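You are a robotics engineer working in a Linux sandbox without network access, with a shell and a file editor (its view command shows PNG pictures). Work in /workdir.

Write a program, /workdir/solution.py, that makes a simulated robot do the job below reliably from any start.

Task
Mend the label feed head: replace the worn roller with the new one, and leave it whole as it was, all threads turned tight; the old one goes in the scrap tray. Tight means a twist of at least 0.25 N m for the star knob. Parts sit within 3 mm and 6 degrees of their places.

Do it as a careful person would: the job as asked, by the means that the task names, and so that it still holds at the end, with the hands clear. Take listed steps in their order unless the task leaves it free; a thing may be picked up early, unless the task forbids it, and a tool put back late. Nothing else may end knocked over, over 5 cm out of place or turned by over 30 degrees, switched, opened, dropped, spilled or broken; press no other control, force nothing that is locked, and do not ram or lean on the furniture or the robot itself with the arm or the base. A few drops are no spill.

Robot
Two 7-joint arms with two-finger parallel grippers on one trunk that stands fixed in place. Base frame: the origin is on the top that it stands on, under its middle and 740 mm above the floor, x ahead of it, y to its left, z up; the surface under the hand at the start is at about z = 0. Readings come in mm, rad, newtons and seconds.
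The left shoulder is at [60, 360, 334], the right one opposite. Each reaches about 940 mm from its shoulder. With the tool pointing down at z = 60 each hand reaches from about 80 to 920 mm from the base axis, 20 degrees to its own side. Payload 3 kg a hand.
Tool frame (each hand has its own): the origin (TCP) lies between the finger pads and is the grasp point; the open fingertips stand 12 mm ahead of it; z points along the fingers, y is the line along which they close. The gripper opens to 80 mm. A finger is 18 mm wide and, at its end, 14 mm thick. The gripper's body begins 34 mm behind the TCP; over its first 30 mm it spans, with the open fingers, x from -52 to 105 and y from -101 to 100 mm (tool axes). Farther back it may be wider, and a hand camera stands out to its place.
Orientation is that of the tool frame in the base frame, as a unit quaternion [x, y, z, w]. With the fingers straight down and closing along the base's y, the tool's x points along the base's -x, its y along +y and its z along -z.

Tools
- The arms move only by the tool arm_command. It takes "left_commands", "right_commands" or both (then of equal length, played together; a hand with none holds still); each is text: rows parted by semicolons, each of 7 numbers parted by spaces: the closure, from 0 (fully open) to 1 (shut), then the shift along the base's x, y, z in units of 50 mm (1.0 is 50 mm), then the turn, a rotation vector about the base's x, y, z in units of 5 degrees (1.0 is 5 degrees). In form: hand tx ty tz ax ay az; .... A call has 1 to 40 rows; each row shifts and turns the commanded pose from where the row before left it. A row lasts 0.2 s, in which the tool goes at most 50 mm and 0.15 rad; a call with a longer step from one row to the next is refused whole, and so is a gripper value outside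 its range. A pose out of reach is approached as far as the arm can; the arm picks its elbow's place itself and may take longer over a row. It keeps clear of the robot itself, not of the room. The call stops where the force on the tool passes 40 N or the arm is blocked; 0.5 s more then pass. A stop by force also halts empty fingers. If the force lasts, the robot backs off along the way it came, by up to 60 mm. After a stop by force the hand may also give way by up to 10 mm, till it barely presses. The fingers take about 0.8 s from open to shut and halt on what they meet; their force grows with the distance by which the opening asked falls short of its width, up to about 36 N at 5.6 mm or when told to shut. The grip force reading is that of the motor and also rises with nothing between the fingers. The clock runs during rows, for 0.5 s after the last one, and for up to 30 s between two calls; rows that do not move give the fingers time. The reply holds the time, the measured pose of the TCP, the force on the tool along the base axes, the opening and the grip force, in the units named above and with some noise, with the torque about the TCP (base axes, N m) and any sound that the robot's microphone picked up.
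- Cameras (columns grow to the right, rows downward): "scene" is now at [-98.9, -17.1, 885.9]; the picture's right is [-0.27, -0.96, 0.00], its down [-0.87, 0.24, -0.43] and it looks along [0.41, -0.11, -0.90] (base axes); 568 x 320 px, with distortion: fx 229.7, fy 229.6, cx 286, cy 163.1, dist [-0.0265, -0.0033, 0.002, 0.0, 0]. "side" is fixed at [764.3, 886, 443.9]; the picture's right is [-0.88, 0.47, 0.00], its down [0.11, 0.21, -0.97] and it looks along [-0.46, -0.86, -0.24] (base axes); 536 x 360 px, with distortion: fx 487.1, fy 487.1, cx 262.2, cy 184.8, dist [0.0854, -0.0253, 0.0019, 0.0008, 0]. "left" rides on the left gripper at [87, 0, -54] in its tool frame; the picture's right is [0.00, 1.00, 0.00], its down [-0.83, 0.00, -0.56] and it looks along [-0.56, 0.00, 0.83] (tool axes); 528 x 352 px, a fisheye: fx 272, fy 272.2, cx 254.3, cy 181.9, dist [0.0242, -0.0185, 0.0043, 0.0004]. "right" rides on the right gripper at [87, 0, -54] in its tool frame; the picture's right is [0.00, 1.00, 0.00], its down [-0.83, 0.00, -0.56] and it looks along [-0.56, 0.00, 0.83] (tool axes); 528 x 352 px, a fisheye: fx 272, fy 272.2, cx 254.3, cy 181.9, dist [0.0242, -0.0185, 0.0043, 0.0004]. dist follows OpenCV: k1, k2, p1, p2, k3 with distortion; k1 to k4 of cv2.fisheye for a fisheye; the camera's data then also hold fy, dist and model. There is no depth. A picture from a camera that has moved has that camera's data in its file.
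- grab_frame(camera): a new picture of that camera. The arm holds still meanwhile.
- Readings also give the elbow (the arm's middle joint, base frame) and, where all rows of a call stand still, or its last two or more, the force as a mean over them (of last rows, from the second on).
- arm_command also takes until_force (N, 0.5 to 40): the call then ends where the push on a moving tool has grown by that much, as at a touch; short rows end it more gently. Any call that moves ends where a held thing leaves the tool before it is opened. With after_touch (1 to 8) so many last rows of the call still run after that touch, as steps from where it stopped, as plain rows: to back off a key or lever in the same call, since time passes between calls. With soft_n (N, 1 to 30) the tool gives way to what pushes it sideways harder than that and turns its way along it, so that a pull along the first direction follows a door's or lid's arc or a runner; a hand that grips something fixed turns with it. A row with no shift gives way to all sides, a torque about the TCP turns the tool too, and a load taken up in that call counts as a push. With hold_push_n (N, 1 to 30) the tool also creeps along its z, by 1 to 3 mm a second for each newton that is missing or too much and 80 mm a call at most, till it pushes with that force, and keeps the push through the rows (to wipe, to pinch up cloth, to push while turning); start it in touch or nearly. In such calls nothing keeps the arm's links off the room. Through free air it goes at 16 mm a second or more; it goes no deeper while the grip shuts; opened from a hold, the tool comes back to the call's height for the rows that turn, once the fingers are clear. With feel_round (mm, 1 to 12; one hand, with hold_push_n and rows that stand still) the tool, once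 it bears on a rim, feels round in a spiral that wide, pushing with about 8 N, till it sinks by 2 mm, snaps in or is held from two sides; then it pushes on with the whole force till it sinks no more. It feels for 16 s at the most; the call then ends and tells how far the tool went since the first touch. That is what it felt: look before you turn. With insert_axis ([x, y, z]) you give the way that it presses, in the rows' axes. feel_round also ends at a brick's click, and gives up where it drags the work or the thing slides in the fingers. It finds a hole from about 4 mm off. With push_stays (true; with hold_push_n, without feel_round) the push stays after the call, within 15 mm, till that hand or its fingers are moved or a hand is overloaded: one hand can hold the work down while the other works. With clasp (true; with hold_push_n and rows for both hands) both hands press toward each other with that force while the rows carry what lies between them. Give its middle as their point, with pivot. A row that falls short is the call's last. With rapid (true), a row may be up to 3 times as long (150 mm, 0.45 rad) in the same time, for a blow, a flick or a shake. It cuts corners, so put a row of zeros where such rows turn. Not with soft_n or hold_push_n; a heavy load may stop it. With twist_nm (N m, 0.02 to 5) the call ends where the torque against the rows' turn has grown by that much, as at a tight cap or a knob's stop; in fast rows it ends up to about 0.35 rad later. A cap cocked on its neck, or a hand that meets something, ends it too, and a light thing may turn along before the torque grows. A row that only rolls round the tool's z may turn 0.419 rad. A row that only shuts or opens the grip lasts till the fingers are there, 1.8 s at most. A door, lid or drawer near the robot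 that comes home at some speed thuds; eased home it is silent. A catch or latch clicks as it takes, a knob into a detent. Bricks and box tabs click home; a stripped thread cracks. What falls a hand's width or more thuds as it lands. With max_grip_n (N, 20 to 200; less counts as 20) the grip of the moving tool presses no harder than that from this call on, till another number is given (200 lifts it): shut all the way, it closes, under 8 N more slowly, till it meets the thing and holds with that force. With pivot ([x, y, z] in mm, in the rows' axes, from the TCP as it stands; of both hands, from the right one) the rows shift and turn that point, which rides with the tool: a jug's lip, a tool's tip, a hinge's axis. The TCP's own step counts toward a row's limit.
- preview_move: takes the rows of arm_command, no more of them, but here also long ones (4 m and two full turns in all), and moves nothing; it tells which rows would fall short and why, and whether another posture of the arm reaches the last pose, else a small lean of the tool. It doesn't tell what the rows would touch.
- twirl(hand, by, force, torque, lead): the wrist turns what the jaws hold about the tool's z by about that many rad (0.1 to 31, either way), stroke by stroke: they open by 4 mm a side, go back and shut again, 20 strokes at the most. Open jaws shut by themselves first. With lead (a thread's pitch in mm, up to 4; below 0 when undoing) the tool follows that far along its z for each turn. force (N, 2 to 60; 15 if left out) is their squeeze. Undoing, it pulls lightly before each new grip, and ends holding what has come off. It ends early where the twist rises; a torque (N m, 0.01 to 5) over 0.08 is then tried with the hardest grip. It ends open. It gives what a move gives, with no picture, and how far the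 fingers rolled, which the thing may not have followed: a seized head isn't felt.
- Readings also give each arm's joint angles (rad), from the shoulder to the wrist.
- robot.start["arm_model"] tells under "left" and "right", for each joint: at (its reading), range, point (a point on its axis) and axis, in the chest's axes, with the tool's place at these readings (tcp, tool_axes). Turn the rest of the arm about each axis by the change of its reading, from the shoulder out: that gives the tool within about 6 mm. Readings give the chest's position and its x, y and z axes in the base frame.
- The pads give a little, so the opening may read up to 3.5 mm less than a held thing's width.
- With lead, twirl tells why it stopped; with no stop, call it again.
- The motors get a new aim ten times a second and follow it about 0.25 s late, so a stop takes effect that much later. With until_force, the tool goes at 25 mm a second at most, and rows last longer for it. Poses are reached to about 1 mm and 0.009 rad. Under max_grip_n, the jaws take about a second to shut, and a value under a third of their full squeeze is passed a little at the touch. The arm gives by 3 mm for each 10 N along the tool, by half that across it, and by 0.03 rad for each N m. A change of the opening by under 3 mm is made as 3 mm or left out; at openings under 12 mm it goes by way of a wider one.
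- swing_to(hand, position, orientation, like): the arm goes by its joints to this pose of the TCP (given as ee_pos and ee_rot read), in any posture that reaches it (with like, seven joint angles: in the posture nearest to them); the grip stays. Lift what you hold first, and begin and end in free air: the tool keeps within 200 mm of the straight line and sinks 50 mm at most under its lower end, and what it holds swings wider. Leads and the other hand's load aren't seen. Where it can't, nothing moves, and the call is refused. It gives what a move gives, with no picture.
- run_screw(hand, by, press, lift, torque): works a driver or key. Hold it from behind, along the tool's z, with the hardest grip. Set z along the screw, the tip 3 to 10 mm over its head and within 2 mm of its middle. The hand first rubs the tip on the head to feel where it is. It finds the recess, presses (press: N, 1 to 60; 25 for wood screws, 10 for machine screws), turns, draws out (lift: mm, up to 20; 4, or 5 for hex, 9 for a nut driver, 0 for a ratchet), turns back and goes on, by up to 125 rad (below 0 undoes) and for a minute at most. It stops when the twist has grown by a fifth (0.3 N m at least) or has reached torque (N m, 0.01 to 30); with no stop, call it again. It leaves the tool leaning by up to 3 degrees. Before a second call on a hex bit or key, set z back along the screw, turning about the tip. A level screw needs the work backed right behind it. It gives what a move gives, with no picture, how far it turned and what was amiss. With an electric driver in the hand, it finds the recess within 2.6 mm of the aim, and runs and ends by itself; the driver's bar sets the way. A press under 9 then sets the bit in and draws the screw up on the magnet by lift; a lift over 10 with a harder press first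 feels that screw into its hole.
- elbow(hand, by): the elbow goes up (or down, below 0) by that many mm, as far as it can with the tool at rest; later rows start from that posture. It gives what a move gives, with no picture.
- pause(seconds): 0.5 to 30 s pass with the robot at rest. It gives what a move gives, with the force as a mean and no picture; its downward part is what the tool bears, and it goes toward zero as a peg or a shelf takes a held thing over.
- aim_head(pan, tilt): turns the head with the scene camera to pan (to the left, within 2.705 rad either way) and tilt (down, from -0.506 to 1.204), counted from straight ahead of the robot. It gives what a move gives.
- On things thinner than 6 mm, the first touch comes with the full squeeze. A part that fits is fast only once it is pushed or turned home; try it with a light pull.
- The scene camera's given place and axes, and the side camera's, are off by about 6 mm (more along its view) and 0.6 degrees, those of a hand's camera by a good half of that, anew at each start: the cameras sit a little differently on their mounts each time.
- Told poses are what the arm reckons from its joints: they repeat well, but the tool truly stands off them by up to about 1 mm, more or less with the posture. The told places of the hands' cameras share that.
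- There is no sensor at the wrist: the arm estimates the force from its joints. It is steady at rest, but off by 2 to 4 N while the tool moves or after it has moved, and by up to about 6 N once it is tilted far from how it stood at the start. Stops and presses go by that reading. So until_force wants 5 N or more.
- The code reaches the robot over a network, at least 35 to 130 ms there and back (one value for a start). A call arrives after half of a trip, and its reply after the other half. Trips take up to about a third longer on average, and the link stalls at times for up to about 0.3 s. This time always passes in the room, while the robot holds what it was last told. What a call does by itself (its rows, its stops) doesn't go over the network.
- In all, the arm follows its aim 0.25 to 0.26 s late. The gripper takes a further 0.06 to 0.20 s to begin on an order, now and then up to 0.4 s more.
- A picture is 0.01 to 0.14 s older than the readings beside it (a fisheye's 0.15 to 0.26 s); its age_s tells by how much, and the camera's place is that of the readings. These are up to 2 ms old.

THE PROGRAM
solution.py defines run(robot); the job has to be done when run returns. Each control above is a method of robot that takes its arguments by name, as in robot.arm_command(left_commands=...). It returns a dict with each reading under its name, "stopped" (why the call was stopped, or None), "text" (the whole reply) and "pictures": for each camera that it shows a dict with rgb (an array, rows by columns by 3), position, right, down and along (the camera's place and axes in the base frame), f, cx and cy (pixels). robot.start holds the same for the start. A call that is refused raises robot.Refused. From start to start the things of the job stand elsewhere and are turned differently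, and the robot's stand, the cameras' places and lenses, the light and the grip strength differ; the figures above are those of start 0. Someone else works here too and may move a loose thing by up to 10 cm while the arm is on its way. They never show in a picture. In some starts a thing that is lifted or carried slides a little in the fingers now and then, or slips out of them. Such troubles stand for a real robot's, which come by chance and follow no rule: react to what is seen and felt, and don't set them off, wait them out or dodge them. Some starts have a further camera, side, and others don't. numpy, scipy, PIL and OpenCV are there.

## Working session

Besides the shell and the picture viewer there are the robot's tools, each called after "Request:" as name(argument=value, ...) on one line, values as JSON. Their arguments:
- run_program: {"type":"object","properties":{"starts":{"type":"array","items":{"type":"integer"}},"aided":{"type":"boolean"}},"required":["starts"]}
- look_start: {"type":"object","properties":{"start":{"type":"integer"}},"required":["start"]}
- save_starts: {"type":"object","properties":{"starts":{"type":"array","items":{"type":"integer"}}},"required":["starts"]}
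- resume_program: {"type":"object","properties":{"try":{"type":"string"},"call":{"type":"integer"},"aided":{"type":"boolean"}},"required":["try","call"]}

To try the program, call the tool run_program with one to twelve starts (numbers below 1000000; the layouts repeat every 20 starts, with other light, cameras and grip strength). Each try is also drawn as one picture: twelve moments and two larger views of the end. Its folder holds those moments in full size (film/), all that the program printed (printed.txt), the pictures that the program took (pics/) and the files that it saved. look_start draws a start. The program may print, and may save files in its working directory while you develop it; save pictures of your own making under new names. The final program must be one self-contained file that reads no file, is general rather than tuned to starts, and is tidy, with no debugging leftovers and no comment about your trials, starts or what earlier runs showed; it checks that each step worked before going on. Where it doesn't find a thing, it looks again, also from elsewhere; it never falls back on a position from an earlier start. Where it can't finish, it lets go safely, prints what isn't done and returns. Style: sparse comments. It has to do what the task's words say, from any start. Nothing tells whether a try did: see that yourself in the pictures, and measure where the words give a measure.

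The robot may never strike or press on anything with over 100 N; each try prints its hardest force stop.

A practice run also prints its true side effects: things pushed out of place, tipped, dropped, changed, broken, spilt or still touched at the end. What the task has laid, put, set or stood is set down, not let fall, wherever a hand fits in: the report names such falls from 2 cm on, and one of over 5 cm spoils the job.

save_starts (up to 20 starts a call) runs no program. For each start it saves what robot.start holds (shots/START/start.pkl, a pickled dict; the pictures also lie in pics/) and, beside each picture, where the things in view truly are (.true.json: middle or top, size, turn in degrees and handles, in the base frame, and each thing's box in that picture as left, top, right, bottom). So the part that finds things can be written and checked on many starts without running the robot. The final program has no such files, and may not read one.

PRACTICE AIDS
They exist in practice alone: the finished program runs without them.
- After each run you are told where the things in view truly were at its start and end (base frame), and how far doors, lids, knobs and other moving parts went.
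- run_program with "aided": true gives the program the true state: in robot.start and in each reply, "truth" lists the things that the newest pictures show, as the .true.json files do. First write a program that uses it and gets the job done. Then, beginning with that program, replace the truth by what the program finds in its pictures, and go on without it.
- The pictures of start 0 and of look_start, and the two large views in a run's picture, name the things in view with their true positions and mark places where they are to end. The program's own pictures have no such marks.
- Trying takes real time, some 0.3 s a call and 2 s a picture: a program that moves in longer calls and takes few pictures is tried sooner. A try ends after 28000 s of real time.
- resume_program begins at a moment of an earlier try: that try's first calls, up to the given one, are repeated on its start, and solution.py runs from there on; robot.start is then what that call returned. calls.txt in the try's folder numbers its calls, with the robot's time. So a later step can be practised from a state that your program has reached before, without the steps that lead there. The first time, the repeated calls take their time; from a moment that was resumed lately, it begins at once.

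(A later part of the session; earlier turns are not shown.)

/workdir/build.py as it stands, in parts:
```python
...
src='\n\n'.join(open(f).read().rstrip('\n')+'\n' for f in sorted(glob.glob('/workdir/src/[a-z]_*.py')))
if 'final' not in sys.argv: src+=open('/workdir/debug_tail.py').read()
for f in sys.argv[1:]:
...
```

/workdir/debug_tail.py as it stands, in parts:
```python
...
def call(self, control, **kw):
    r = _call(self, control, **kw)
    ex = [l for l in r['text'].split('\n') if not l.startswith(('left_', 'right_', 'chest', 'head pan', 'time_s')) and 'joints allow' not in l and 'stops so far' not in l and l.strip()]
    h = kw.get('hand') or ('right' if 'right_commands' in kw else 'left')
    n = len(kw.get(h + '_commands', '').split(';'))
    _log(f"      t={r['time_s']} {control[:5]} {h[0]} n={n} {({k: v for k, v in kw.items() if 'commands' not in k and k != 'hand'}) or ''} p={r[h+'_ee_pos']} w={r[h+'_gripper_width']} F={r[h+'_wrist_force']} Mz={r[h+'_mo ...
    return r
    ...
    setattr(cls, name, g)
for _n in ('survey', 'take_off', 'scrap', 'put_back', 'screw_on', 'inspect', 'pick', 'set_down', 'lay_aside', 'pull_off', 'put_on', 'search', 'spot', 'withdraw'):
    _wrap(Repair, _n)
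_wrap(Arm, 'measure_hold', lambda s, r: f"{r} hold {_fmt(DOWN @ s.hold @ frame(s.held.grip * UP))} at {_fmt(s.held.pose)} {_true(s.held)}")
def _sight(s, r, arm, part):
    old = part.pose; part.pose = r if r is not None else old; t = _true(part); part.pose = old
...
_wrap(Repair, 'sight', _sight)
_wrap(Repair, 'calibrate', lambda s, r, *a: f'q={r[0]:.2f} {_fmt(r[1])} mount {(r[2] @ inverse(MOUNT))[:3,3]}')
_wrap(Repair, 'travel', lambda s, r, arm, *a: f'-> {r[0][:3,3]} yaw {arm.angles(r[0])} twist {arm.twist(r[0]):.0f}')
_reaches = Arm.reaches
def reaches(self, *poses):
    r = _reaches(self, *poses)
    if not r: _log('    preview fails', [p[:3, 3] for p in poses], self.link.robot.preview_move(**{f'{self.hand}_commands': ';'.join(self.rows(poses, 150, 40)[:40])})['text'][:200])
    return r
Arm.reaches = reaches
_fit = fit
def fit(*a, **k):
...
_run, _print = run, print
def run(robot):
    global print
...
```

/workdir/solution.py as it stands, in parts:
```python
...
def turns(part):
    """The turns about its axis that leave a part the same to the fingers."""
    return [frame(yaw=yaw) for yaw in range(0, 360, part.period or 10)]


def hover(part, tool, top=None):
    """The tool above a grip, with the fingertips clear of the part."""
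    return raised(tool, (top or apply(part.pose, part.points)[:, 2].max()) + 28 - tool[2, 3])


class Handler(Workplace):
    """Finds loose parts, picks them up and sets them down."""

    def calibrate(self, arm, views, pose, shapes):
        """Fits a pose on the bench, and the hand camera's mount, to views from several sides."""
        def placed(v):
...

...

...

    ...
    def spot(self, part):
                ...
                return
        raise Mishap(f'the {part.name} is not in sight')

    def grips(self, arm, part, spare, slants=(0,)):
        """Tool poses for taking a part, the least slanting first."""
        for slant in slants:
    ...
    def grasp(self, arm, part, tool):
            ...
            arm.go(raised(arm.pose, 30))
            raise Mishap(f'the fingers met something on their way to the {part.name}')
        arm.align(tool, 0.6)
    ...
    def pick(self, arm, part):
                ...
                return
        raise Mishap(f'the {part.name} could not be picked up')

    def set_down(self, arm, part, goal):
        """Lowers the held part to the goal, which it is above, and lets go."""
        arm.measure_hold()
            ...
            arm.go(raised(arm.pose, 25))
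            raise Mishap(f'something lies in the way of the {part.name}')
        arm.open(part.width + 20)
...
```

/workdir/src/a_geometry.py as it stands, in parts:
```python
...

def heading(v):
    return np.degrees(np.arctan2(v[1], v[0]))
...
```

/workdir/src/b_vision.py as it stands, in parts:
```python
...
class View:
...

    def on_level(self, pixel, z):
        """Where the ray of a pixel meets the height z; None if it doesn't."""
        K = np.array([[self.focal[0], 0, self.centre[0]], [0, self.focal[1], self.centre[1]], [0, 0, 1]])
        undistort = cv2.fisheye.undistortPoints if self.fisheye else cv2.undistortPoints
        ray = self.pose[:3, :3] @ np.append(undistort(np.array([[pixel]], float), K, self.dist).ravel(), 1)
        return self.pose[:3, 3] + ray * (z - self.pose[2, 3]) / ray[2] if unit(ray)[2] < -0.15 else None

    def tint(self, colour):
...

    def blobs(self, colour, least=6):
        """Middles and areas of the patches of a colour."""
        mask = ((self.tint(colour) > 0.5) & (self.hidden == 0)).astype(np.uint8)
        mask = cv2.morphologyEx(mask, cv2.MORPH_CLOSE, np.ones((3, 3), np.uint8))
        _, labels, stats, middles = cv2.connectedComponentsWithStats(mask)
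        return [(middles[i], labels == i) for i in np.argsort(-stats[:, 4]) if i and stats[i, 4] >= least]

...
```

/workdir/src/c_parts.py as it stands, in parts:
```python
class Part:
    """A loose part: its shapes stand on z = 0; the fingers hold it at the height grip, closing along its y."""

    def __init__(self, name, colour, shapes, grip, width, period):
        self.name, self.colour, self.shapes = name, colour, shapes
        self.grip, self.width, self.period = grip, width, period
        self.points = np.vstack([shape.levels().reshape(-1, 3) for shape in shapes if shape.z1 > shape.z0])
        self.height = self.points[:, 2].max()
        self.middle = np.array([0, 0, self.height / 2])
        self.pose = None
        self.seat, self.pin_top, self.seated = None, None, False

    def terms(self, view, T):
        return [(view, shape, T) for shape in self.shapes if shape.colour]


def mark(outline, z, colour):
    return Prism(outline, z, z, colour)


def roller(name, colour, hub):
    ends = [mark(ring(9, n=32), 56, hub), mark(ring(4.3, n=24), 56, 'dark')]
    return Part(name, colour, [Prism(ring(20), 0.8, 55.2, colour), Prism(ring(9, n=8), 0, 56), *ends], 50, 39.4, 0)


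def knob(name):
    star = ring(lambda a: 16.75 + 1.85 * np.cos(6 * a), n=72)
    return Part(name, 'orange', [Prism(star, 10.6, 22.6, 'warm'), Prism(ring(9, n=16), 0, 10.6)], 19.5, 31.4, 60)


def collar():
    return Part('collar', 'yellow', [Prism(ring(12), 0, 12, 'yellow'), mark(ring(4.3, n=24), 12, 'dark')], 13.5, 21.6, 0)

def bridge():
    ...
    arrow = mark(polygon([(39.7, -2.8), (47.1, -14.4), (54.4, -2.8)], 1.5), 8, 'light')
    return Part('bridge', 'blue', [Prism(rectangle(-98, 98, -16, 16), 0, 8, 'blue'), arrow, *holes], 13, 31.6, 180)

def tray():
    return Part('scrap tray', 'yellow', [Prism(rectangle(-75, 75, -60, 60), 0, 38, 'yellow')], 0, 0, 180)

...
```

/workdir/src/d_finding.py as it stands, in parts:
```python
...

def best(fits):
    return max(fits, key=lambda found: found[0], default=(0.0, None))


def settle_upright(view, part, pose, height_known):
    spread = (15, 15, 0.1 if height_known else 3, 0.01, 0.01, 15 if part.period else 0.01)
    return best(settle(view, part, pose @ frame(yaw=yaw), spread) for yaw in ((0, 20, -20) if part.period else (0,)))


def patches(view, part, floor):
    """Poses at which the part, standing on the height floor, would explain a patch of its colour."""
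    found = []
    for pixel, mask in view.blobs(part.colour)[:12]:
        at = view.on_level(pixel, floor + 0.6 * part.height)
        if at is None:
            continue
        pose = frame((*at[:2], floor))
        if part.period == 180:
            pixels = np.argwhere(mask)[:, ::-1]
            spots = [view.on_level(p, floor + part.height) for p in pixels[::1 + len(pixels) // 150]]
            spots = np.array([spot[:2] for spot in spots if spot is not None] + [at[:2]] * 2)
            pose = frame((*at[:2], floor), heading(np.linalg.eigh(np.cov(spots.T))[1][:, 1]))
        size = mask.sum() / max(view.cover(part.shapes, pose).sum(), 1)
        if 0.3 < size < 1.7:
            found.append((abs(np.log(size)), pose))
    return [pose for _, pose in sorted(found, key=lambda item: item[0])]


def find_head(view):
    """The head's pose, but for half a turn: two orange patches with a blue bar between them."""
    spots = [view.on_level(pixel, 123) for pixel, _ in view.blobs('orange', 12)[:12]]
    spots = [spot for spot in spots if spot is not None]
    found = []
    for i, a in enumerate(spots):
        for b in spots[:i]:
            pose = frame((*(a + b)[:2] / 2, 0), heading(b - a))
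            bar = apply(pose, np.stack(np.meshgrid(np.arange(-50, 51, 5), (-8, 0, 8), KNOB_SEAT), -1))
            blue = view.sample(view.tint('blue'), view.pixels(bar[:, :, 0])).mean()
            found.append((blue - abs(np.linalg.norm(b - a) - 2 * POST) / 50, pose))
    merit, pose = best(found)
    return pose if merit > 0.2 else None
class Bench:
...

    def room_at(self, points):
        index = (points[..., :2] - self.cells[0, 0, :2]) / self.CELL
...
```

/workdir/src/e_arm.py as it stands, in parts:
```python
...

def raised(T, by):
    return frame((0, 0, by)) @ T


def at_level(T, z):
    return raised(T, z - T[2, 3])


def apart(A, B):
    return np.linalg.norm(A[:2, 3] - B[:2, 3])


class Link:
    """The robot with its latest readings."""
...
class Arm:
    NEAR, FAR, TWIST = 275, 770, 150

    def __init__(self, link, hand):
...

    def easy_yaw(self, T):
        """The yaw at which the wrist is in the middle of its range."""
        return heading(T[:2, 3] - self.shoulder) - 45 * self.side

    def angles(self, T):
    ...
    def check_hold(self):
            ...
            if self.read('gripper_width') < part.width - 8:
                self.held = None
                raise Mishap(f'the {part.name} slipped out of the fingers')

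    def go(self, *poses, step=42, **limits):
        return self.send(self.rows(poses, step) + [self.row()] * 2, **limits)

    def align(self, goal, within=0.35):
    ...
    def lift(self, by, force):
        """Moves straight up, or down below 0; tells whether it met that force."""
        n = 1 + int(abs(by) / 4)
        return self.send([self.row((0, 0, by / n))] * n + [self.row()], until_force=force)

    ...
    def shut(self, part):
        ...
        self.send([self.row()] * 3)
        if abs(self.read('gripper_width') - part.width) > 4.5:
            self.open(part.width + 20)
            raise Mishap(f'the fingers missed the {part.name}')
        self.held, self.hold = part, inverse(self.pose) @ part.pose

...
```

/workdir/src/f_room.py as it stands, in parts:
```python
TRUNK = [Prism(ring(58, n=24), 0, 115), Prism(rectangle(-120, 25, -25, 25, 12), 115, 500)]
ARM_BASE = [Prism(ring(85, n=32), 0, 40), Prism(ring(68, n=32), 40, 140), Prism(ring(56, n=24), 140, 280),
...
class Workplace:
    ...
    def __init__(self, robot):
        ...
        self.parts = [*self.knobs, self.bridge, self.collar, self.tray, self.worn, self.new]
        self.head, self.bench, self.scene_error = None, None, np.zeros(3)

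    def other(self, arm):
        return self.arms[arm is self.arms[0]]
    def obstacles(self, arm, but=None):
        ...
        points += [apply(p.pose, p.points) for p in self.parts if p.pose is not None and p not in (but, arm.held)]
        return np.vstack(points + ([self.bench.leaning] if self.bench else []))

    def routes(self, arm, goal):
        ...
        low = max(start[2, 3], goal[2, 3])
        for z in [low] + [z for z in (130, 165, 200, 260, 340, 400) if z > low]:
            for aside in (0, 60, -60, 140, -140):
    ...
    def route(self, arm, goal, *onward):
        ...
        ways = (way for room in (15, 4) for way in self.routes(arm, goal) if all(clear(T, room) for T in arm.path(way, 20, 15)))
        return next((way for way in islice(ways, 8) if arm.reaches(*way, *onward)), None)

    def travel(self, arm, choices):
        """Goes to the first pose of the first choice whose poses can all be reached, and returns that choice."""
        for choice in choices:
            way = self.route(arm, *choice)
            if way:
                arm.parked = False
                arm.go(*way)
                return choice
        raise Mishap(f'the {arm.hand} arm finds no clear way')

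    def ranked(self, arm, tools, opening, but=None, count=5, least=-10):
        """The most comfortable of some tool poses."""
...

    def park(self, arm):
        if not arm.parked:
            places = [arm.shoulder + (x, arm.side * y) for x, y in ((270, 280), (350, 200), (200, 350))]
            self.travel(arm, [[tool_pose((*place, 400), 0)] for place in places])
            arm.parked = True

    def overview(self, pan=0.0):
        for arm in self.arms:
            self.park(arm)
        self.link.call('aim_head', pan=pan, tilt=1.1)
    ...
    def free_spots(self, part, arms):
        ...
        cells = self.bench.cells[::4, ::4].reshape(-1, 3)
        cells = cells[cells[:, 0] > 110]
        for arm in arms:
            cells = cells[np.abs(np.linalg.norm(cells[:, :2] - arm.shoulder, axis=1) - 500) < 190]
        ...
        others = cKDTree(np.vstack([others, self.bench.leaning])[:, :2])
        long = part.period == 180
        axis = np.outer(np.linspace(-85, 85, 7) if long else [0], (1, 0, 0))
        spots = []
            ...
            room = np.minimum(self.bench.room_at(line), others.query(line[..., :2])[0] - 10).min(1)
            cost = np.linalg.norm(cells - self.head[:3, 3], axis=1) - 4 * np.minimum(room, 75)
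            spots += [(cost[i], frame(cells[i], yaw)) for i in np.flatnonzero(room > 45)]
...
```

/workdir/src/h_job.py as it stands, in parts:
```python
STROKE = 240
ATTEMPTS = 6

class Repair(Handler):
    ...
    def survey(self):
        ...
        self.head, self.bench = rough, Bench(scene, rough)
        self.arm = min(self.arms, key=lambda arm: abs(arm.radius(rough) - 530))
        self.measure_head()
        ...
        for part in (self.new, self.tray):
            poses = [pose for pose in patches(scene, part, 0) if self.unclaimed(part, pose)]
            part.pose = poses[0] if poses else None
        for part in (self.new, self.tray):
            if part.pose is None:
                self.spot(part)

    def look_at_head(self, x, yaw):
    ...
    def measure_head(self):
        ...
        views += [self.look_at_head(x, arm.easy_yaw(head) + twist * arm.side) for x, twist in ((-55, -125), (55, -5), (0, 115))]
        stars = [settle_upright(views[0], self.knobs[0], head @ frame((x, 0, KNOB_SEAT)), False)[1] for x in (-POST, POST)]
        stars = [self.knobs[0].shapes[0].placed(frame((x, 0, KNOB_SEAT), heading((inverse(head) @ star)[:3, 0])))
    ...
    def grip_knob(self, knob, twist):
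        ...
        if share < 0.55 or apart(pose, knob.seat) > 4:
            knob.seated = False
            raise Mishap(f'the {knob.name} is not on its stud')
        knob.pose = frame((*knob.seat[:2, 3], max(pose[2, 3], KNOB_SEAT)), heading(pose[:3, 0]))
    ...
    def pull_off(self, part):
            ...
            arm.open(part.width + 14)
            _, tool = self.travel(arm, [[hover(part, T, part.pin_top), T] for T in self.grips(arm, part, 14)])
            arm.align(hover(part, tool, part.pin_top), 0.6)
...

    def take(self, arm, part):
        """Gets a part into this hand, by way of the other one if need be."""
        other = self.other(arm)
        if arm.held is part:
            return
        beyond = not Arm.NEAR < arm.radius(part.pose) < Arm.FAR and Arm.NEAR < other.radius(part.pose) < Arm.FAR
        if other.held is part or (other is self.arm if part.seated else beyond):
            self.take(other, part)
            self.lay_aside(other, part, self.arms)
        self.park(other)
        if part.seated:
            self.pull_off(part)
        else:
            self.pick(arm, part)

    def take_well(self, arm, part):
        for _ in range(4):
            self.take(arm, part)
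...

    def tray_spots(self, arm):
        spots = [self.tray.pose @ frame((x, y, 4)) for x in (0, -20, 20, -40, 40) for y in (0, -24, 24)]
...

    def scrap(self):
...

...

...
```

```bash
cd /workdir && rm -rf tmp/src_013 && cp -r src tmp/src_013 && python - <<'EOF'
import re
def sub(f, a, b, n=1):
    s=open(f).read(); assert s.count(a)>=1, (f,a); 
    if n==1: assert s.count(a)==1, (f,a,s.count(a))
    open(f,'w').write(s.replace(a,b))

# geometry
f='src/a_geometry.py'
sub(f,"""def heading(v):""","""def raised(T, by):
    return frame((0, 0, by)) @ T


def at_level(T, z):
    return raised(T, z - T[2, 3])


def apart(A, B):
    return np.linalg.norm(A[:2, 3] - B[:2, 3])


def heading(v):""")
f='src/e_arm.py'
sub(f,"""def raised(T, by):
    return frame((0, 0, by)) @ T


def at_level(T, z):
    return raised(T, z - T[2, 3])


def apart(A, B):
    return np.linalg.norm(A[:2, 3] - B[:2, 3])


""","")

# vision
f='src/b_vision.py'
sub(f,"""    def on_level(self, pixel, z):
        \"\"\"Where the ray of a pixel meets the height z; None if it doesn't.\"\"\"
        K = np.array([[self.focal[0], 0, self.centre[0]], [0, self.focal[1], self.centre[1]], [0, 0, 1]])
        undistort = cv2.fisheye.undistortPoints if self.fisheye else cv2.undistortPoints
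        ray = self.pose[:3, :3] @ np.append(undistort(np.array([[pixel]], float), K, self.dist).ravel(), 1)
        return self.pose[:3, 3] + ray * (z - self.pose[2, 3]) / ray[2] if unit(ray)[2] < -0.15 else None
""","""    def ray(self, pixel):
        K = np.array([[self.focal[0], 0, self.centre[0]], [0, self.focal[1], self.centre[1]], [0, 0, 1]])
        undistort = cv2.fisheye.undistortPoints if self.fisheye else cv2.undistortPoints
        return unit(self.pose[:3, :3] @ np.append(undistort(np.array([[pixel]], float), K, self.dist).ravel(), 1))

    def on_level(self, pixel, z):
        \"\"\"Where the ray of a pixel meets the height z; None if it doesn't.\"\"\"
        ray = self.ray(pixel)
        return self.pose[:3, 3] + ray * (z - self.pose[2, 3]) / ray[2] if ray[2] < -0.15 else None
""")
sub(f,"""    def blobs(self, colour, least=6):
        \"\"\"Middles and areas of the patches of a colour.\"\"\"
        mask = ((self.tint(colour) > 0.5) & (self.hidden == 0)).astype(np.uint8)
        mask = cv2.morphologyEx(mask, cv2.MORPH_CLOSE, np.ones((3, 3), np.uint8))
        _, labels, stats, middles = cv2.connectedComponentsWithStats(mask)
""","""    def hide(self, shapes, T):
        self.hidden |= cv2.dilate(self.cover(shapes, T), np.ones((5, 5), np.uint8))

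    def mask(self, colour):
        if colour == 'dark':
            mask = (self.brightness < np.percentile(self.brightness, 70) - 0.75).astype(np.uint8)
            mask = cv2.morphologyEx(mask, cv2.MORPH_OPEN, np.ones((5, 5), np.uint8))
        else:
            mask = (self.tint(colour) > 0.5).astype(np.uint8)
        return cv2.morphologyEx(mask & (1 - self.hidden), cv2.MORPH_CLOSE, np.ones((3, 3), np.uint8))

    def blobs(self, colour, least=6):
        \"\"\"Middles and areas of the patches of a colour.\"\"\"
        _, labels, stats, middles = cv2.connectedComponentsWithStats(self.mask(colour))
""")

# parts
f='src/c_parts.py'
s=open(f).read()
i,j=s.index('class Part:'),s.index('def mark(')
s=s[:i]+'''class Part:
    """A loose part. Its shapes stand on z = 0 and repeat every period degrees about z; 0 means round.

    The fingers close along its y, with the tool's origin at the height grip; a slanting grip turns about core.
    """

    def __init__(self, name, colour, shapes, period, core=0, grip=0, width=0):
        self.name, self.colour, self.shapes, self.period = name, colour, shapes, period
        self.core, self.grip, self.width = core, grip, width
        self.points = np.vstack([shape.levels().reshape(-1, 3) for shape in shapes if shape.z1 > shape.z0])
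        self.height = self.points[:, 2].max()
        self.middle = np.array([0, 0, self.height / 2])
        self.flip = frame(2 * self.middle, rot=turn((0, 180, 0)))
        self.pose, self.last_place = None, None
        self.seat, self.pin_top, self.seated = None, None, False

    def terms(self, view, T):
        return [(view, shape, T) for shape in self.shapes if shape.colour]

    def heights(self, T):
        return apply(T, self.points)[:, 2]

    def lies(self, T):
        """Whether a round part or a knob is on its side."""
        return self.period != 180 and 8 < lean(T) < 172

    def lose(self):
        if self.pose is not None:
            self.pose, self.last_place, self.seated = None, apply(self.pose, self.middle), False


'''+s[j:]
s=s.replace("*ends], 50, 39.4, 0)","*ends], 0, 44, 50, 39.4)").replace("0, 10.6)], 19.5, 31.4, 60)","0, 10.6)], 60, 16.6, 19.5, 31.4)")
s=s.replace("'dark')], 13.5, 21.6, 0)","'dark')], 0, 6, 13.5, 21.6)").replace("*holes], 13, 31.6, 180)","*holes], 180, 4, 13, 31.6)").replace("'yellow')], 0, 0, 180)","'yellow')], 180)")
open(f,'w').write(s)

# finding
f='src/d_finding.py'
s=open(f).read()
i,j=0,s.index('def find_head(')
s='''def best(fits):
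    return max(fits, key=lambda found: found[0], default=(0.0, None))


def settle(views, part, pose, spread):
    """Fits a part near a pose; spread tells how far it may shift and turn, about its middle in the base's axes."""
    middle = frame(apply(pose, part.middle))
    after = inverse(middle) @ pose

    def terms(v):
        T = middle @ nudge(v) @ after
        return [term for view in views for term in part.terms(view, inverse(view.pose) @ T)]

    v, share = fit(terms, spread, (12, 7, 4, 2, 2))
    return share, middle @ nudge(v) @ after


def settle_flat(view, part, pose, height_known):
    spread = (15, 15, 0.1 if height_known else 3, 0.01, 0.01, 15 if part.period or part.lies(pose) else 0.01)
    return best(settle([view], part, pose @ frame(yaw=yaw), spread) for yaw in ((0, 20, -20) if part.period else (0,)))


def patches(view, part, sizes=(0.3, 1.7)):
    """Poses at which the part, standing on the bench, would explain a patch of its colour."""
    found = []
    for pixel, mask in view.blobs(part.colour)[:12]:
        at = view.on_level(pixel, 0.6 * part.height)
        if at is None:
            continue
        pose = frame((*at[:2], 0))
        if part.period == 180:
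            pixels = np.argwhere(mask)[:, ::-1]
            spots = [view.on_level(p, part.height) for p in pixels[::1 + len(pixels) // 150]]
            spots = np.array([spot[:2] for spot in spots if spot is not None] + [at[:2]] * 2)
            pose = frame((*at[:2], 0), heading(np.linalg.eigh(np.cov(spots.T))[1][:, 1]))
        size = mask.sum() / max(view.cover(part.shapes, pose).sum(), 1)
        if sizes[0] < size < sizes[1]:
            found.append((abs(np.log(size)), pose))
    return [pose for _, pose in sorted(found, key=lambda item: item[0])]


def attitudes(part):
    """Evenly spread ways that a part may lie, about its middle."""
    most = {0: 90, 60: 180, 180: 45}[part.period]
    for tilt in np.arange(0, most + 1, 22.5):
        for axis in ring(tilt, n=max(1, round(16 * np.sin(np.radians(tilt))))):
            for spin in range(0, part.period or 1, 15):
                yield frame(rot=turn((*axis, 0))) @ frame(-part.middle, spin)


def locate(views, part, place):
    """The pose of a part that lies any way up near a place, from views all round; None if it isn't there."""
    seen = []
    for view in views:
        pixels = [view.pixels(apply(pose, part.middle)) for pose in patches(view, part, (0.15, 5))]
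        if pixels:
            seen.append((view, min(pixels, key=lambda pixel: np.linalg.norm(pixel - view.pixels(place)))))
    if len(seen) < 2:
        return None
    views = [view for view, _ in seen]
    across = [np.eye(3) - np.outer(view.ray(pixel), view.ray(pixel)) for view, pixel in seen]
    middle = frame(np.linalg.solve(sum(across), sum(A @ view.pose[:3, 3] for A, view in zip(across, views))))
    size = np.linalg.norm(part.points - part.middle, axis=1).max()
    masks = np.array([view.mask(part.colour) & view.cover([Prism(ring(size + 8), -size / 2, size / 2)], middle) for view in views])
    shown = 1 - np.array([view.hidden for view in views])

    def overlap(T):
        covers = np.array([view.cover(part.shapes, T) for view in views]) & shown
        return np.count_nonzero(covers & masks) / max(np.count_nonzero(covers | masks), 1)

    guesses = sorted((middle @ T for T in attitudes(part)), key=overlap)[-8:]
    if part.period == 180:
        guesses += [T @ frame(yaw=180) for T in guesses[-3:]]
    fits = [settle(views, part, T, (15, 15, 15, 20, 20, 20)) for T in guesses]
    merit, pose = best((share + 2 * overlap(T), T) for share, T in fits)
    if merit < 1.75:
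        return None
    if not part.period and lean(pose) > 90:
        pose = pose @ part.flip
    if lean(pose) < 6:
        pose = frame(apply(pose, part.middle) - part.middle, heading(pose[:3, 0]))
    bottom = part.heights(pose).min()
    return raised(pose, -bottom) if bottom < 2.5 else pose


'''+s[j:]
open(f,'w').write(s)

# arm
f='src/e_arm.py'
sub(f,"    NEAR, FAR, TWIST = 275, 770, 150\n","    NEAR, FAR, TWIST, HIGH = 275, 770, 150, 420\n")
sub(f,'''    def easy_yaw(self, T):
        """The yaw at which the wrist is in the middle of its range."""
        return heading(T[:2, 3] - self.shoulder) - 45 * self.side
''','''    def bearing(self, T):
        return heading(T[:2, 3] - self.shoulder)

    def strain(self, T):
        """How far a place is from the middle of the arm's range."""
        return abs(self.radius(T) - (self.NEAR + self.FAR) / 2)

    def easy_yaw(self, T):
        """The yaw at which the wrist is in the middle of its range."""
        return self.bearing(T) - 45 * self.side

    def polar(self, bearing, radius, z, twist=0):
        at = frame((*self.shoulder, z), bearing) @ frame((radius, 0, 0))
        return tool_pose(at[:3, 3], self.easy_yaw(at) + twist)
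''')
sub(f,'''    def reaches(self, *poses):
        rows = self.rows(poses, 150, 40)
        if len(rows) > 40:
            return False
        return 'fall short' not in self.link.robot.preview_move(**{f'{self.hand}_commands': ';'.join(rows)})['text']
''','''    def preview(self, *poses):
        rows = self.rows(poses, 150, 40)[:40]
        return self.link.robot.preview_move(**{f'{self.hand}_commands': ';'.join(rows)})['text']
''')
sub(f,'''                self.held = None
                raise Mishap(f'the {part.name} slipped''','''                self.held = None
                if apart(part.pose, part.seat) < 4 and part.pose[2, 3] < part.pin_top + 3:
                    part.pose, part.seated = part.seat, True
                else:
                    part.lose()
                raise Mishap(f'the {part.name} slipped''')
sub(f,'''    def go(self, *poses, step=42, **limits):
        return self.send(self.rows(poses, step) + [self.row()] * 2, **limits)
''','''    def go(self, *poses, step=None, **limits):
        return self.send(self.rows(poses, step or (20 if self.held else 42)) + [self.row()] * 2, **limits)

    def swing(self, bearing, radius):
        """Swings round high above the bench, with the elbow upright."""
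        start = self.bearing(self.pose)
        for on_way in np.linspace(start, bearing, 2 + int(abs(bearing - start) / 50))[1:]:
            goal = self.polar(on_way, radius, self.HIGH)
            posture = [-self.side * np.radians(on_way), 0, 0, 2, 0, 1.4, -np.pi / 4]
            self.link.call('swing_to', hand=self.hand, position=goal[:3, 3].tolist(), like=posture,
                           orientation=Rotation.from_matrix(goal[:3, :3]).as_quat().tolist())
''')
sub(f,"        n = 1 + int(abs(by) / 4)\n","        n = 1 + int(by / 4 if by > 0 else -by / 2)\n")
sub(f,'''        if abs(self.read('gripper_width') - part.width) > 4.5:
            self.open(part.width + 20)
            raise Mishap(f'the fingers missed the {part.name}')
''','''        if not -4.5 < self.read('gripper_width') - part.width < (7.5 if part.lies(part.pose) else 4.5):
            self.open(part.width + 20)
            self.go(raised(self.pose, 30))
            part.lose()
            raise Mishap(f'the fingers missed the {part.name}')
        if not part.period and part.pose[:3, 2] @ self.pose[:3, 2] > 0:
            part.pose = part.pose @ part.flip
''')

# room
f='src/f_room.py'
sub(f,"Prism(ring(58, n=24), 0, 115), Prism(rectangle(-120, 25, -25, 25, 12), 115, 500)]","Prism(ring(58, n=24), 0, 90), Prism(rectangle(-150, 74, -27, 27, 12), 90, 115),\n         Prism(rectangle(-120, 25, -25, 25, 12), 115, 500)]")
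sub(f,"None, None, np.zeros(3)\n","None, None, np.zeros(3)\n        self.bumps = []\n")
sub(f,"return np.vstack(points + (","return np.vstack(points + self.bumps + (")
sub(f,"[z for z in (130, 165, 200, 260, 340, 400) if z > low]","[z for z in (130, 155, 180, 205, 260, 340, 400) if z > low + 8]")
sub(f,"""        return next((way for way in islice(ways, 8) if arm.reaches(*way, *onward)), None)
""","""        for way in islice(ways, 8):
            verdict = arm.preview(*way, *onward)
            if 'fall short' not in verdict:
                return way
            if 'no clear posture' in verdict:
                break
        return None
""")
sub(f,"""        for choice in choices:
            way = self.route(arm, *choice)
            if way:
                arm.parked = False
                arm.go(*way)
""","""        for choice in choices:
            if arm.parked:
                self.park(self.other(arm))
                arm.parked = False
                arm.swing(np.clip(arm.bearing(choice[0]), -55, 55), 430)
            way = self.route(arm, *choice)
            if way:
                arm.go(*way)
""")
s=open(f).read()
i,j=s.index('    def park('),s.index('    def overview(')
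s=s[:i]+'''    def park(self, arm):
        """Points the arm out to its side, where it leaves the most room for the other one."""
        if not arm.parked:
            bearings = (np.clip(arm.side * arm.bearing(arm.pose), -20, 60), 20, 45)
            self.travel(arm, [[arm.polar(arm.side * bearing, 430, Arm.HIGH)] for bearing in bearings])
            arm.swing(90 * arm.side, 490)
            arm.parked = True

'''+s[j:]
s=s.replace("""        cells = cells[cells[:, 0] > 110]
""","""        cells = cells[cells[:, 0] > 110]
""").replace("""        long = part.period == 180
""","""        cramped = np.maximum(230 - np.linalg.norm(cells, axis=1), 0)
        for arm in self.arms:
            cramped += np.maximum(310 - np.linalg.norm(cells[:, :2] - arm.shoulder, axis=1), 0)
        long = part.period == 180
""").replace("axis=1) - 4 * np.minimum(room, 75)","axis=1) + 4 * cramped - 4 * np.minimum(room, 75)")
open(f,'w').write(s)
EOF
cat > src/g_handling.py <<'EOF'
def turns(part):
    """The turns about its axis that leave a part the same to the fingers."""
    return [frame(yaw=yaw) for yaw in range(0, 360, part.period or 10)]


def hover(part, tool, top=None):
    """The tool above a grip, with the fingertips clear of the part."""
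    return at_level(tool, (top or part.heights(part.pose).max()) + 28)


class Handler(Workplace):
    """Finds loose parts, picks them up and sets them down."""

    def calibrate(self, arm, views, pose, shapes):
        """Fits a pose on the bench, and the hand camera's mount, to views from several sides."""
        def placed(v):
            return frame(pose[:3, 3] + (v[0], v[1], 0), v[2]) @ frame(rot=pose[:3, :3]), nudge(v[3:]) @ MOUNT

        def terms(v):
            T, mount = placed(v)
            return [(view, shape, inverse(view.tool @ mount) @ T) for view in views for shape in shapes if shape.colour]

        v, share = fit(terms, (10, 10, 4, 3, 3, 3, 0.4, 0.4, 0.4), (16, 10, 6, 3, 2, 2))
        return share, *placed(v)

    def look_down(self, arm, place, heights, twist):
        """A view from above a place or, if the arm can't get there, from nearer the middle of the bench."""
        looks = []
        for shift in (0, 70, 140):
            at = frame(place + shift * unit((400, 0, place[2]) - place))
            radius = np.clip(arm.radius(at), Arm.NEAR + 15, Arm.FAR - 25)
            looks += [[arm.polar(arm.bearing(at), radius, place[2] + height, twist)] for height in heights]
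        self.travel(arm, looks)
        return arm.view()

    def calibrate_on(self, arm, part):
        views = [self.look_down(arm, apply(part.pose, part.middle), (85, 140), twist) for twist in (-80, 80)]
        share, pose, mount = self.calibrate(arm, views, part.pose, part.shapes)
        if share > 0.55:
            part.pose, arm.mount, arm.calibrated = pose, mount, True

    def without_others(self, view, part):
        for other in self.parts:
            if other is not part and other.pose is not None and not (other is self.tray and part.colour != 'yellow'):
                view.hide(other.shapes, other.pose)
        if part.colour == 'dark':
            view.hide(HEAD_BODY[1:], self.head)
            view.hide(TRUNK[:2], frame())
        return view

    def plausible(self, part, pose):
        others = [p.pose for p in self.parts if p is not part and p.pose is not None and p.colour == part.colour]
        return all(apart(pose, other) > 20 for other in others) and self.bench.holds(pose[:3, 3])

    def sight(self, arm, part):
        """Checks a part's pose with the hand camera, and follows it if it was moved; loses it if it isn't seen."""
        view = arm.view()
        if arm.held:
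            view.hide(arm.held.shapes, view.tool @ arm.hold)
        for guess in [part.pose] + (patches(view, part)[:4] if lean(part.pose) < 1 else []):
            flips = (0, 180) if part is self.bridge else (0,)
            share, pose = best(settle_flat(view, part, guess @ frame(yaw=flip), arm.calibrated) for flip in flips)
            if share > (0.6 if part.width and lean(pose) < 1 else 0.45) and self.plausible(part, pose):
                part.pose = pose
                return True
        part.lose()
        return False

    def nearest_arm(self, place):
        strains = {arm: max(arm.strain(frame(place)), 230) + arm.parked for arm in self.arms}
        return min(self.arms, key=strains.get)

    def lookouts(self, place):
        """Views for a search: round the place, with the scene camera, then over the whole bench."""
        for twist in (-90, 90):
            yield self.look_down(self.nearest_arm(place), place * (1, 1, 0), (260, 200), twist)
        for pan in (0.0, 0.4, -0.4):
            yield self.overview(pan)
        for place in np.array([(380, y, 0) for y in (-350, 0, 350)], float):
            for twist in (-90, 90):
                yield self.look_down(self.nearest_arm(place), place, (330,), twist)

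    def search(self, part):
        """Finds a part that has fallen or was moved, whichever way up it lies."""
        tried = []
        for view in self.lookouts(part.last_place):
            poses = [pose for pose in patches(self.without_others(view, part), part, (0.25, 3)) if self.plausible(part, pose)]
            poses = [pose for pose in poses if all(apart(pose, other) > 30 for other in tried)]
            if poses:
                tried.append(min(poses, key=lambda pose: apart(pose, frame(part.last_place))))
                place = apply(tried[-1], part.middle)
                views = [self.look_down(self.nearest_arm(place), place, (130, 180, 230), twist) for twist in (110, 0, -110)]
                part.pose = locate([self.without_others(view, part) for view in views], part, place)
            if part.pose is not None:
                if part.seat is not None and apart(part.pose, part.seat) < 3 and lean(part.pose) < 1:
                    part.pose, part.seated = part.seat, True
                return
        raise Mishap(f'the {part.name} is not in sight')

    def grips(self, arm, part, spare, slants=range(0, 136, 15)):
        """Tool poses for taking a part, the least slanting first."""
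        frames = [part.pose @ T for T in turns(part)]
        if part.lies(part.pose):
            ends = [part.pose] + ([] if part.period else [part.pose @ part.flip])
            frames = [T @ frame(yaw=heading(T[2]) + yaw) for T in ends for yaw in (0, 180)]
        boxes, floor = np.array(hand_boxes(part.width + spare), float), part.heights(part.pose).min()
        for slant in slants:
            tools = []
            for way in {slant, -slant}:
                for T in frames:
                    tool = T @ nudge((0, 0, part.core, 0, way, 0)) @ frame((part.grip - part.core) * UP) @ DOWN
                    short = max(floor + 0.9 - lowest(tool, boxes), 0)
                    if short < 9 and lean(tool @ DOWN) < 55:
                        tools.append(raised(tool, short))
            yield from self.ranked(arm, tools, part.width + spare, part, count=3)

    def grasp(self, arm, part, tool):
        if arm.go(tool, step=4, until_force=10) and arm.pose[2, 3] > tool[2, 3] + 2.5:
            self.bumps.append(apply(arm.pose, [(0, side * (arm.opening / 2 + 7), 8) for side in (1, -1)]))
            arm.go(raised(arm.pose, 30))
            part.lose()
            raise Mishap(f'the fingers met something on their way to the {part.name}')
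        arm.align(tool, 0.6)
        arm.shut(part)

    def pick(self, arm, part):
        arm.open(part.width + 26)
        for _ in range(5):
            if not arm.calibrated:
                self.calibrate_on(arm, part)
            _, tool = self.travel(arm, ([hover(part, T), T] for T in self.grips(arm, part, 26)))
            before = part.pose
            if not self.sight(arm, part):
                raise Mishap(f'the {part.name} is not where it was')
            axis, period = (2, 360) if part.lies(before) else (0, part.period)
            turned = wrap(heading(part.pose[:3, axis]) - heading(before[:3, axis]), period) if period else 0
            if apart(part.pose, before) < 6 and abs(turned) < 8:
                tool = frame(part.pose[:3, 3], turned) @ frame(-before[:3, 3]) @ tool
                arm.go(raised(hover(part, tool), -10))
                self.grasp(arm, part, tool)
                arm.go(raised(arm.pose, 25), step=12)
                return
        raise Mishap(f'the {part.name} could not be picked up')

    def stance(self, arm):
        """The held part on the bench, as upright as the hand allows without touching the bench itself."""
        part, boxes = arm.held, np.array(hand_boxes(80), float)
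        for by in sorted(range(-135, 136, 3), key=abs):
            T = inverse(arm.hold) @ nudge((0, 0, 0, 0, by, 0)) @ arm.hold
            T = frame((*-apply(T, part.middle)[:2], -part.heights(T).min())) @ T
            short = max((4 if by else 0) - lowest(T @ inverse(arm.hold), boxes), 0)
            if short < 5:
                return raised(T, short)
        raise Mishap(f'the {part.name} can not be set down as it is held')

    def set_down(self, arm, part, goal):
        """Lowers the held part to the goal, which it is above, and lets go."""
        arm.measure_hold()
        arm.go(raised(goal @ inverse(arm.hold), 6), step=15)
        arm.lift(-8, 6)
        if part.pose[2, 3] > goal[2, 3] + 4.5:
            self.bumps.append(apply(part.pose, [(0, 0, 0)]))
            arm.go(raised(arm.pose, 25))
            raise Mishap(f'something lies in the way of the {part.name}')
        arm.open(part.width + 24)
        part.pose = goal
        arm.go(hover(part, arm.pose), step=20)

    def lay_aside(self, arm, part, arms):
        arm.measure_hold()
        stance = self.stance(arm)
        choices, tried = [], []
        for spot in self.free_spots(part, arms)[:400]:
            if len(choices) < 6 and all(apart(spot, other) > 30 for other in tried):
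                tried.append(spot)
                tools = [spot @ T @ stance @ inverse(arm.hold) for T in turns(part)]
                choices += [[raised(T, 30), T] for T in self.ranked(arm, tools, part.width + 26, count=1, least=15)]
        _, tool = self.travel(arm, choices)
        self.set_down(arm, part, tool @ arm.hold)
        if lean(stance) > 1:
            part.lose()
        else:
            part.pose = frame((*part.pose[:2, 3], 0), heading(part.pose[:3, 0]))
            self.sight(arm, part)
        if part.pose is None:
            self.search(part)
EOF
python - <<'EOF'
def sub(f, a, b, n=1):
    s=open(f).read(); assert s.count(a)>=1, (f,a); 
    if n==1: assert s.count(a)==1, (f,a,s.count(a))
    open(f,'w').write(s.replace(a,b))
f='/workdir/src/d_finding.py'
sub(f,"""    def room_at(self, points):""","""    def holds(self, point):
        \"\"\"Whether a place is on the bench and not hidden behind the leaflet.\"\"\"
        return -120 < point[0] < 720 and abs(point[1]) < 850 and not self.tall_at(point)

    def tall_at(self, point):
        return np.linalg.norm(self.leaning[:, :2] - point[:2], axis=1).min(initial=99) < 9

    def room_at(self, points):""")
f='/workdir/src/h_job.py'
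sub(f,"settle_upright","settle_flat",0)
sub(f,"self.arm = min(self.arms, key=lambda arm: abs(arm.radius(rough) - 530))","self.arm = min(self.arms, key=lambda arm: arm.strain(rough))")
sub(f,"""            poses = [pose for pose in patches(scene, part, 0) if self.unclaimed(part, pose)]
            part.pose = poses[0] if poses else None
        for part in (self.new, self.tray):
            if part.pose is None:
                self.spot(part)
""","""            part.pose = next((pose for pose in patches(scene, part) if self.plausible(part, pose)), None)
            part.last_place = self.head[:3, 3]
        for part in (self.new, self.tray):
            if part.pose is None:
                self.search(part)
""")
sub(f,"""            knob.seated = False
            raise""","""            knob.lose()
            raise""")
sub(f,"self.grips(arm, part, 14)]","self.grips(arm, part, 14, [0])]")
s=open(f).read()
i,j=s.index('    def take(self'),s.index('    def take_well(')
s=s[:i]+'''    def take(self, arm, part):
        """Gets a part into this hand, by way of the other one if need be."""
        other = self.other(arm)
        if arm.held is part:
            return
        if part.pose is None:
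            self.search(part)
        beyond = other is self.arm if part.seated else arm.strain(part.pose) > max(other.strain(part.pose), 230)
        if other.held is part or beyond:
            self.take(other, part)
            self.lay_aside(other, part, self.arms)
        if part.seated:
            self.pull_off(part)
        else:
            self.pick(arm, part)

'''+s[j:]
i,j=s.index('    def tray_spots('),s.index('    def put_on(')
s=s[:i]+'''    def tray_spots(self, arm):
        spots = [self.tray.pose @ frame((x, y, 4)) for x in (0, -20, 20, -40, 40) for y in (0, -24, 24)]
        spots = [spot for spot in spots if arm.strain(spot) < 235]
        return sorted(spots, key=lambda spot: apart(spot, self.tray.pose) + 0.9 * max(arm.strain(spot), 210))

    def scrap(self):
        if self.tray.pose is None:
            self.empty_hands()
            self.search(self.tray)
        arm = self.arm if self.tray_spots(self.arm) else self.other(self.arm)
        self.take_well(arm, self.worn)
        tools = [spot @ T @ inverse(arm.hold) for spot in self.tray_spots(arm)[:3] for T in turns(self.worn)]
        _, tool = self.travel(arm, [[raised(T, 75), T] for T in self.ranked(arm, tools, 60, self.tray)])
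        goal = tool @ arm.hold
        if not self.sight(arm, self.tray) or not self.in_tray(goal, 30):
            raise Mishap('the scrap tray is not where it was')
        self.set_down(arm, self.worn, goal)
        if not self.sight(arm, self.worn):
            self.search(self.worn)
        if not self.in_tray(self.worn.pose, 10):
            raise Mishap('the worn roller is not in the tray')

    def in_tray(self, pose, margin):
        return (np.abs(apply(inverse(self.tray.pose) @ pose, self.worn.middle)[:2]) + margin < (75, 60)).all()

'''+s[j:]
i,j=s.index('    def persist('),s.index('def run(robot)')
s=s[:i]+'''    def empty_hands(self):
        for arm in self.arms:
            if arm.held and arm.held.seated:
                arm.open(arm.held.width + 18)
            elif arm.held:
                self.lay_aside(arm, arm.held, [arm])

    def withdraw(self):
        self.empty_hands()
        for arm in self.arms:
            self.park(arm)

    def persist(self, step):
        """Runs a step till it works; after repeated trouble, it begins afresh with the arms withdrawn."""
        for attempt in range(ATTEMPTS):
            try:
                if attempt and attempt % 3 == 0:
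                    self.withdraw()
                return step()
            except (Mishap, self.link.robot.Refused) as mishap:
                print(f'Trying again: {mishap}.')
        raise Unfinished('it went wrong too often')


def run(robot):
    repair = Repair(robot)
    steps = repair.steps()
    try:
        while steps:
            repair.persist(steps[0][1])
            steps.pop(0)
        print('The feed head is mended.')
    except Unfinished as reason:
        print(f"Stopped, as {reason}. Not done: {'; '.join(name for name, _ in steps)}.")
    try:
        repair.persist(repair.withdraw)
    except Unfinished:
        print('The arms could not be withdrawn.')
'''
s=s.replace('ATTEMPTS = 6','ATTEMPTS = 9')
open(f,'w').write(s)

f='/workdir/debug_tail.py'
s=open(f).read()
s=s.replace("'search', 'spot', 'withdraw'","'search', 'withdraw'")
i,j=s.index('def _sight('),s.index("_wrap(Repair, 'calibrate'")
s=s[:i]+'''_wrap(Repair, 'sight', lambda s, r, arm, part: f'{r} {_fmt(part.pose)} {_true(part)}')
_locate = locate
def locate(views, part, place):
    r = _locate(views, part, place); old = part.pose; part.pose = r if r is not None else frame(place); t = _true(part); part.pose = old
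    _log(f'    locate {part.name} v{_N[0]:03d} near {place} -> {_fmt(r)} {t}'); return r
_wrap(Repair, 'stance', lambda s, r, *a: _fmt(r))
'''+s[j:]
i,j=s.index('_reaches = '),s.index("_fit = fit")
s=s[:i]+'''_preview = Arm.preview
def preview(self, *poses):
    t = _preview(self, *poses)
    if 'fall short' in t: _log('    preview fails', ' '.join(str(p[:3, 3].round()) for p in poses), self.angles(poses[-1]).round(), t[t.find('(row'):].replace('no clear posture reaches the last pose from here', 'NCP').replace('another posture of the arm reaches the last pose', 'OTHER')[:130])
    return t
Arm.preview = preview
'''+s[j:]
s=s.replace("and 'stops so far' not in l and","and 'stops so far' not in l and").replace("ex = [l for l in r['text'].split('\\n') if","ex = [l for l in r['text'].split('\\n') if 'stops so far' not in l and")
s=s.replace("if 'commands' not in k and k != 'hand'","if 'commands' not in k and k not in ('hand', 'like', 'position', 'orientation')")
open(f,'w').write(s)
EOF
python build.py; cat tmp/mock.py
```

```text
1407 lines
exec(open('/workdir/tmp/dev.py').read())
np.set_printoptions(precision=1,suppress=True,linewidth=200)
class Mock:
    class Refused(Exception): pass
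    def __init__(s,start): s.start=start
    def preview_move(s,**k): return {'text':'ok'}
def rebuild(run,n):
    st=int(run.split('start')[1])%20
    robot=Mock(load(f'/workdir/shots/{st}/start.pkl')); job=Repair(robot)
    d=load(f'/workdir/runs/{run}/v{n:03d}.pkl'); job.link.reading=d['read']; job.head=d['head']
    for p in job.parts: p.pose=d['poses'][p.name]
    s=load(f'/workdir/runs/{run}/v001.pkl'); scene=View(s['pic'],camera_pose(s['pic'])); rough=find_head(scene)
    scene.pose=frame(job.head[:3,3]-rough[:3,3])@scene.pose; job.bench=Bench(scene,job.head); job.scene=scene
    job.arm=min(job.arms,key=lambda arm:abs(arm.radius(job.head)-530))
    for part,x,z,top in ((job.knobs[0],-POST,KNOB_SEAT,STUD_TOP),(job.knobs[1],POST,KNOB_SEAT,STUD_TOP),(job.bridge,0,BRIDGE_SEAT,STUD_TOP),(job.collar,SHAFT,ROLLER_TOP,SHAFT_TOP),(job.worn,SHAFT,PLATE_TOP,SHAFT_TOP),(job.new,SHAFT,PLATE_TOP,SHAFT_TOP)):
        part.seat,part.pin_top=job.head@frame((x,0,z)),top
    return job,d
```

```bash
cd /workdir && wc -l src/*.py | tail -9; cat > tmp/l1.py <<'EOF'
exec(open('/workdir/tmp/mock.py').read())
exec(open('/workdir/tmp/k1.py').read().split("if __name__")[0].split('\n',2)[2])
import time
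job,d=rebuild('013_start22',37)
print([(t['name'],t.get('centre'),t.get('yaw'),t.get('tilt')) for t in d['truth']])
_best=best
def best(f):
    f=list(f); print('   merits',np.round([m for m,_ in f],2).tolist()); return _best(f)
for part in (job.new,*job.knobs,job.collar,job.bridge):
    views=[vw(f'runs/013_start22/v{n:03d}.pkl') for n in (33,37,38)]
    place=apply(part.pose,part.middle); old=part.pose; part.pose=None
    t=time.time(); T=locate([job.without_others(v,part) for v in views],part,place)
    print(part.name,place,None if T is None else (apply(T,part.middle),T[:3,2],heading(T[:3,0]),lean(T)),round(time.time()-t,1))
    part.pose=T if T is not None else old
    if part is job.new:
        for arm in job.arms:
            t=time.time(); g=list(job.grips(arm,part,26)); print(arm.hand,len(g),time.time()-t)
            for G in g[:5]:
                print(G[:3,3],arm.angles(G),round(arm.twist(G)))
            if g:
                arm.held=part; P=part.pose if part.pose[:3,2]@g[0][:3,2]<0 else part.pose@part.flip
                arm.hold=inverse(g[0])@P; S=job.stance(arm); print('stance',S[:3,3],lean(S),lean(S@inverse(arm.hold)@DOWN)); arm.held=None
EOF
python tmp/l1.py
```

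```text
  124 src/a_geometry.py
  151 src/b_vision.py
   85 src/c_parts.py
  135 src/d_finding.py
  212 src/e_arm.py
  133 src/f_room.py
  186 src/g_handling.py
  284 src/h_job.py
 1310 total
[('drive roller', [255.0, -180.0, 63.0], -90.0, 0), ('new roller', [297.0, 27.0, 20.0], -113.0, 90), ('brass collar', [142.0, 60.0, 6.0], -169.0, 0), ('blue bridge', [500.0, 180.0, 4.0], -90.0, 0), ('star knob', [181.0, 1.0, 12.0], 150.0, 0), ('star knob', [260.0, 61.0, 12.0], 31.0, 0), ('worn roller', [323.0, -491.0, 32.0], 9.0, 0), ('scrap tray', None, -90.0, None), ('parts rest', [370.0, 70.0, 8.0], -90.0, 0), ('leaflet', [554.0, -216.0, 133.0], -82.0, 0), ('scrap tray', [300.0, -469.0, 19.0], -90.0, 0)]
   merits [2.65, 2.7, 2.72, 2.67, 2.71, 2.67, 2.66, 2.71]
new roller [295.   27.3  28. ] (array([296.8,  27.1,  20. ]), array([ 0.9, -0.4,  0. ]), np.float64(-112.20357084564382), np.float64(89.90001430463488)) 1.1
left 17 0.17629480361938477
[278.2  34.9  24.2] [-202.8  -17.5  -41.6] -102
[314.3  19.7  25.3] [-22.8  11.6  27.6] 75
[314.3  19.7  25.3] [-202.8   11.6   27.6] -105
[279.3  34.5  25.2] [-22.8 -11.7 -27.7] 78
[313.   20.3  25.9] [-22.8   5.8  13.7] 76
stance [0. 0. 2.] 0.0 44.99999999999998
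right 18 0.19539976119995117
[278.2  34.9  24.2] [157.2 -17.5 -41.6] 51
[314.3  19.7  25.3] [-22.8  11.6  27.6] -124
[314.3  19.7  25.3] [157.2  11.6  27.6] 56
[279.3  34.5  25.2] [157.2 -11.7 -27.7] 51
[313.   20.3  25.9] [157.2   5.8  13.7] 56
stance [0. 0. 2.] 0.0 44.99999999999998
   merits [2.38, 2.73, 2.73, 2.74, 2.4, 2.73, 2.72, 2.74]
first star knob [180.    0.5  11.3] (array([180.8,   0.5,  11.3]), array([0., 0., 1.]), np.float64(30.68708566851198), np.float64(0.0)) 1.7
   merits [2.57, 2.47, 2.86, 2.86, 2.57, 2.53, 2.57, 2.84]
second star knob [259.9  59.7  11.3] (array([260.5,  60.6,  11.3]), array([0., 0., 1.]), np.float64(30.805609185239074), np.float64(8.537736462515939e-07)) 2.1
   merits [0.06, 0.14, 0.07, 0.13, 0.14, 0.0, 0.0, 0.0]
collar [140.2  60.2   6. ] None 0.7
bridge [499.8 179.2   4.2] None 0.1
```

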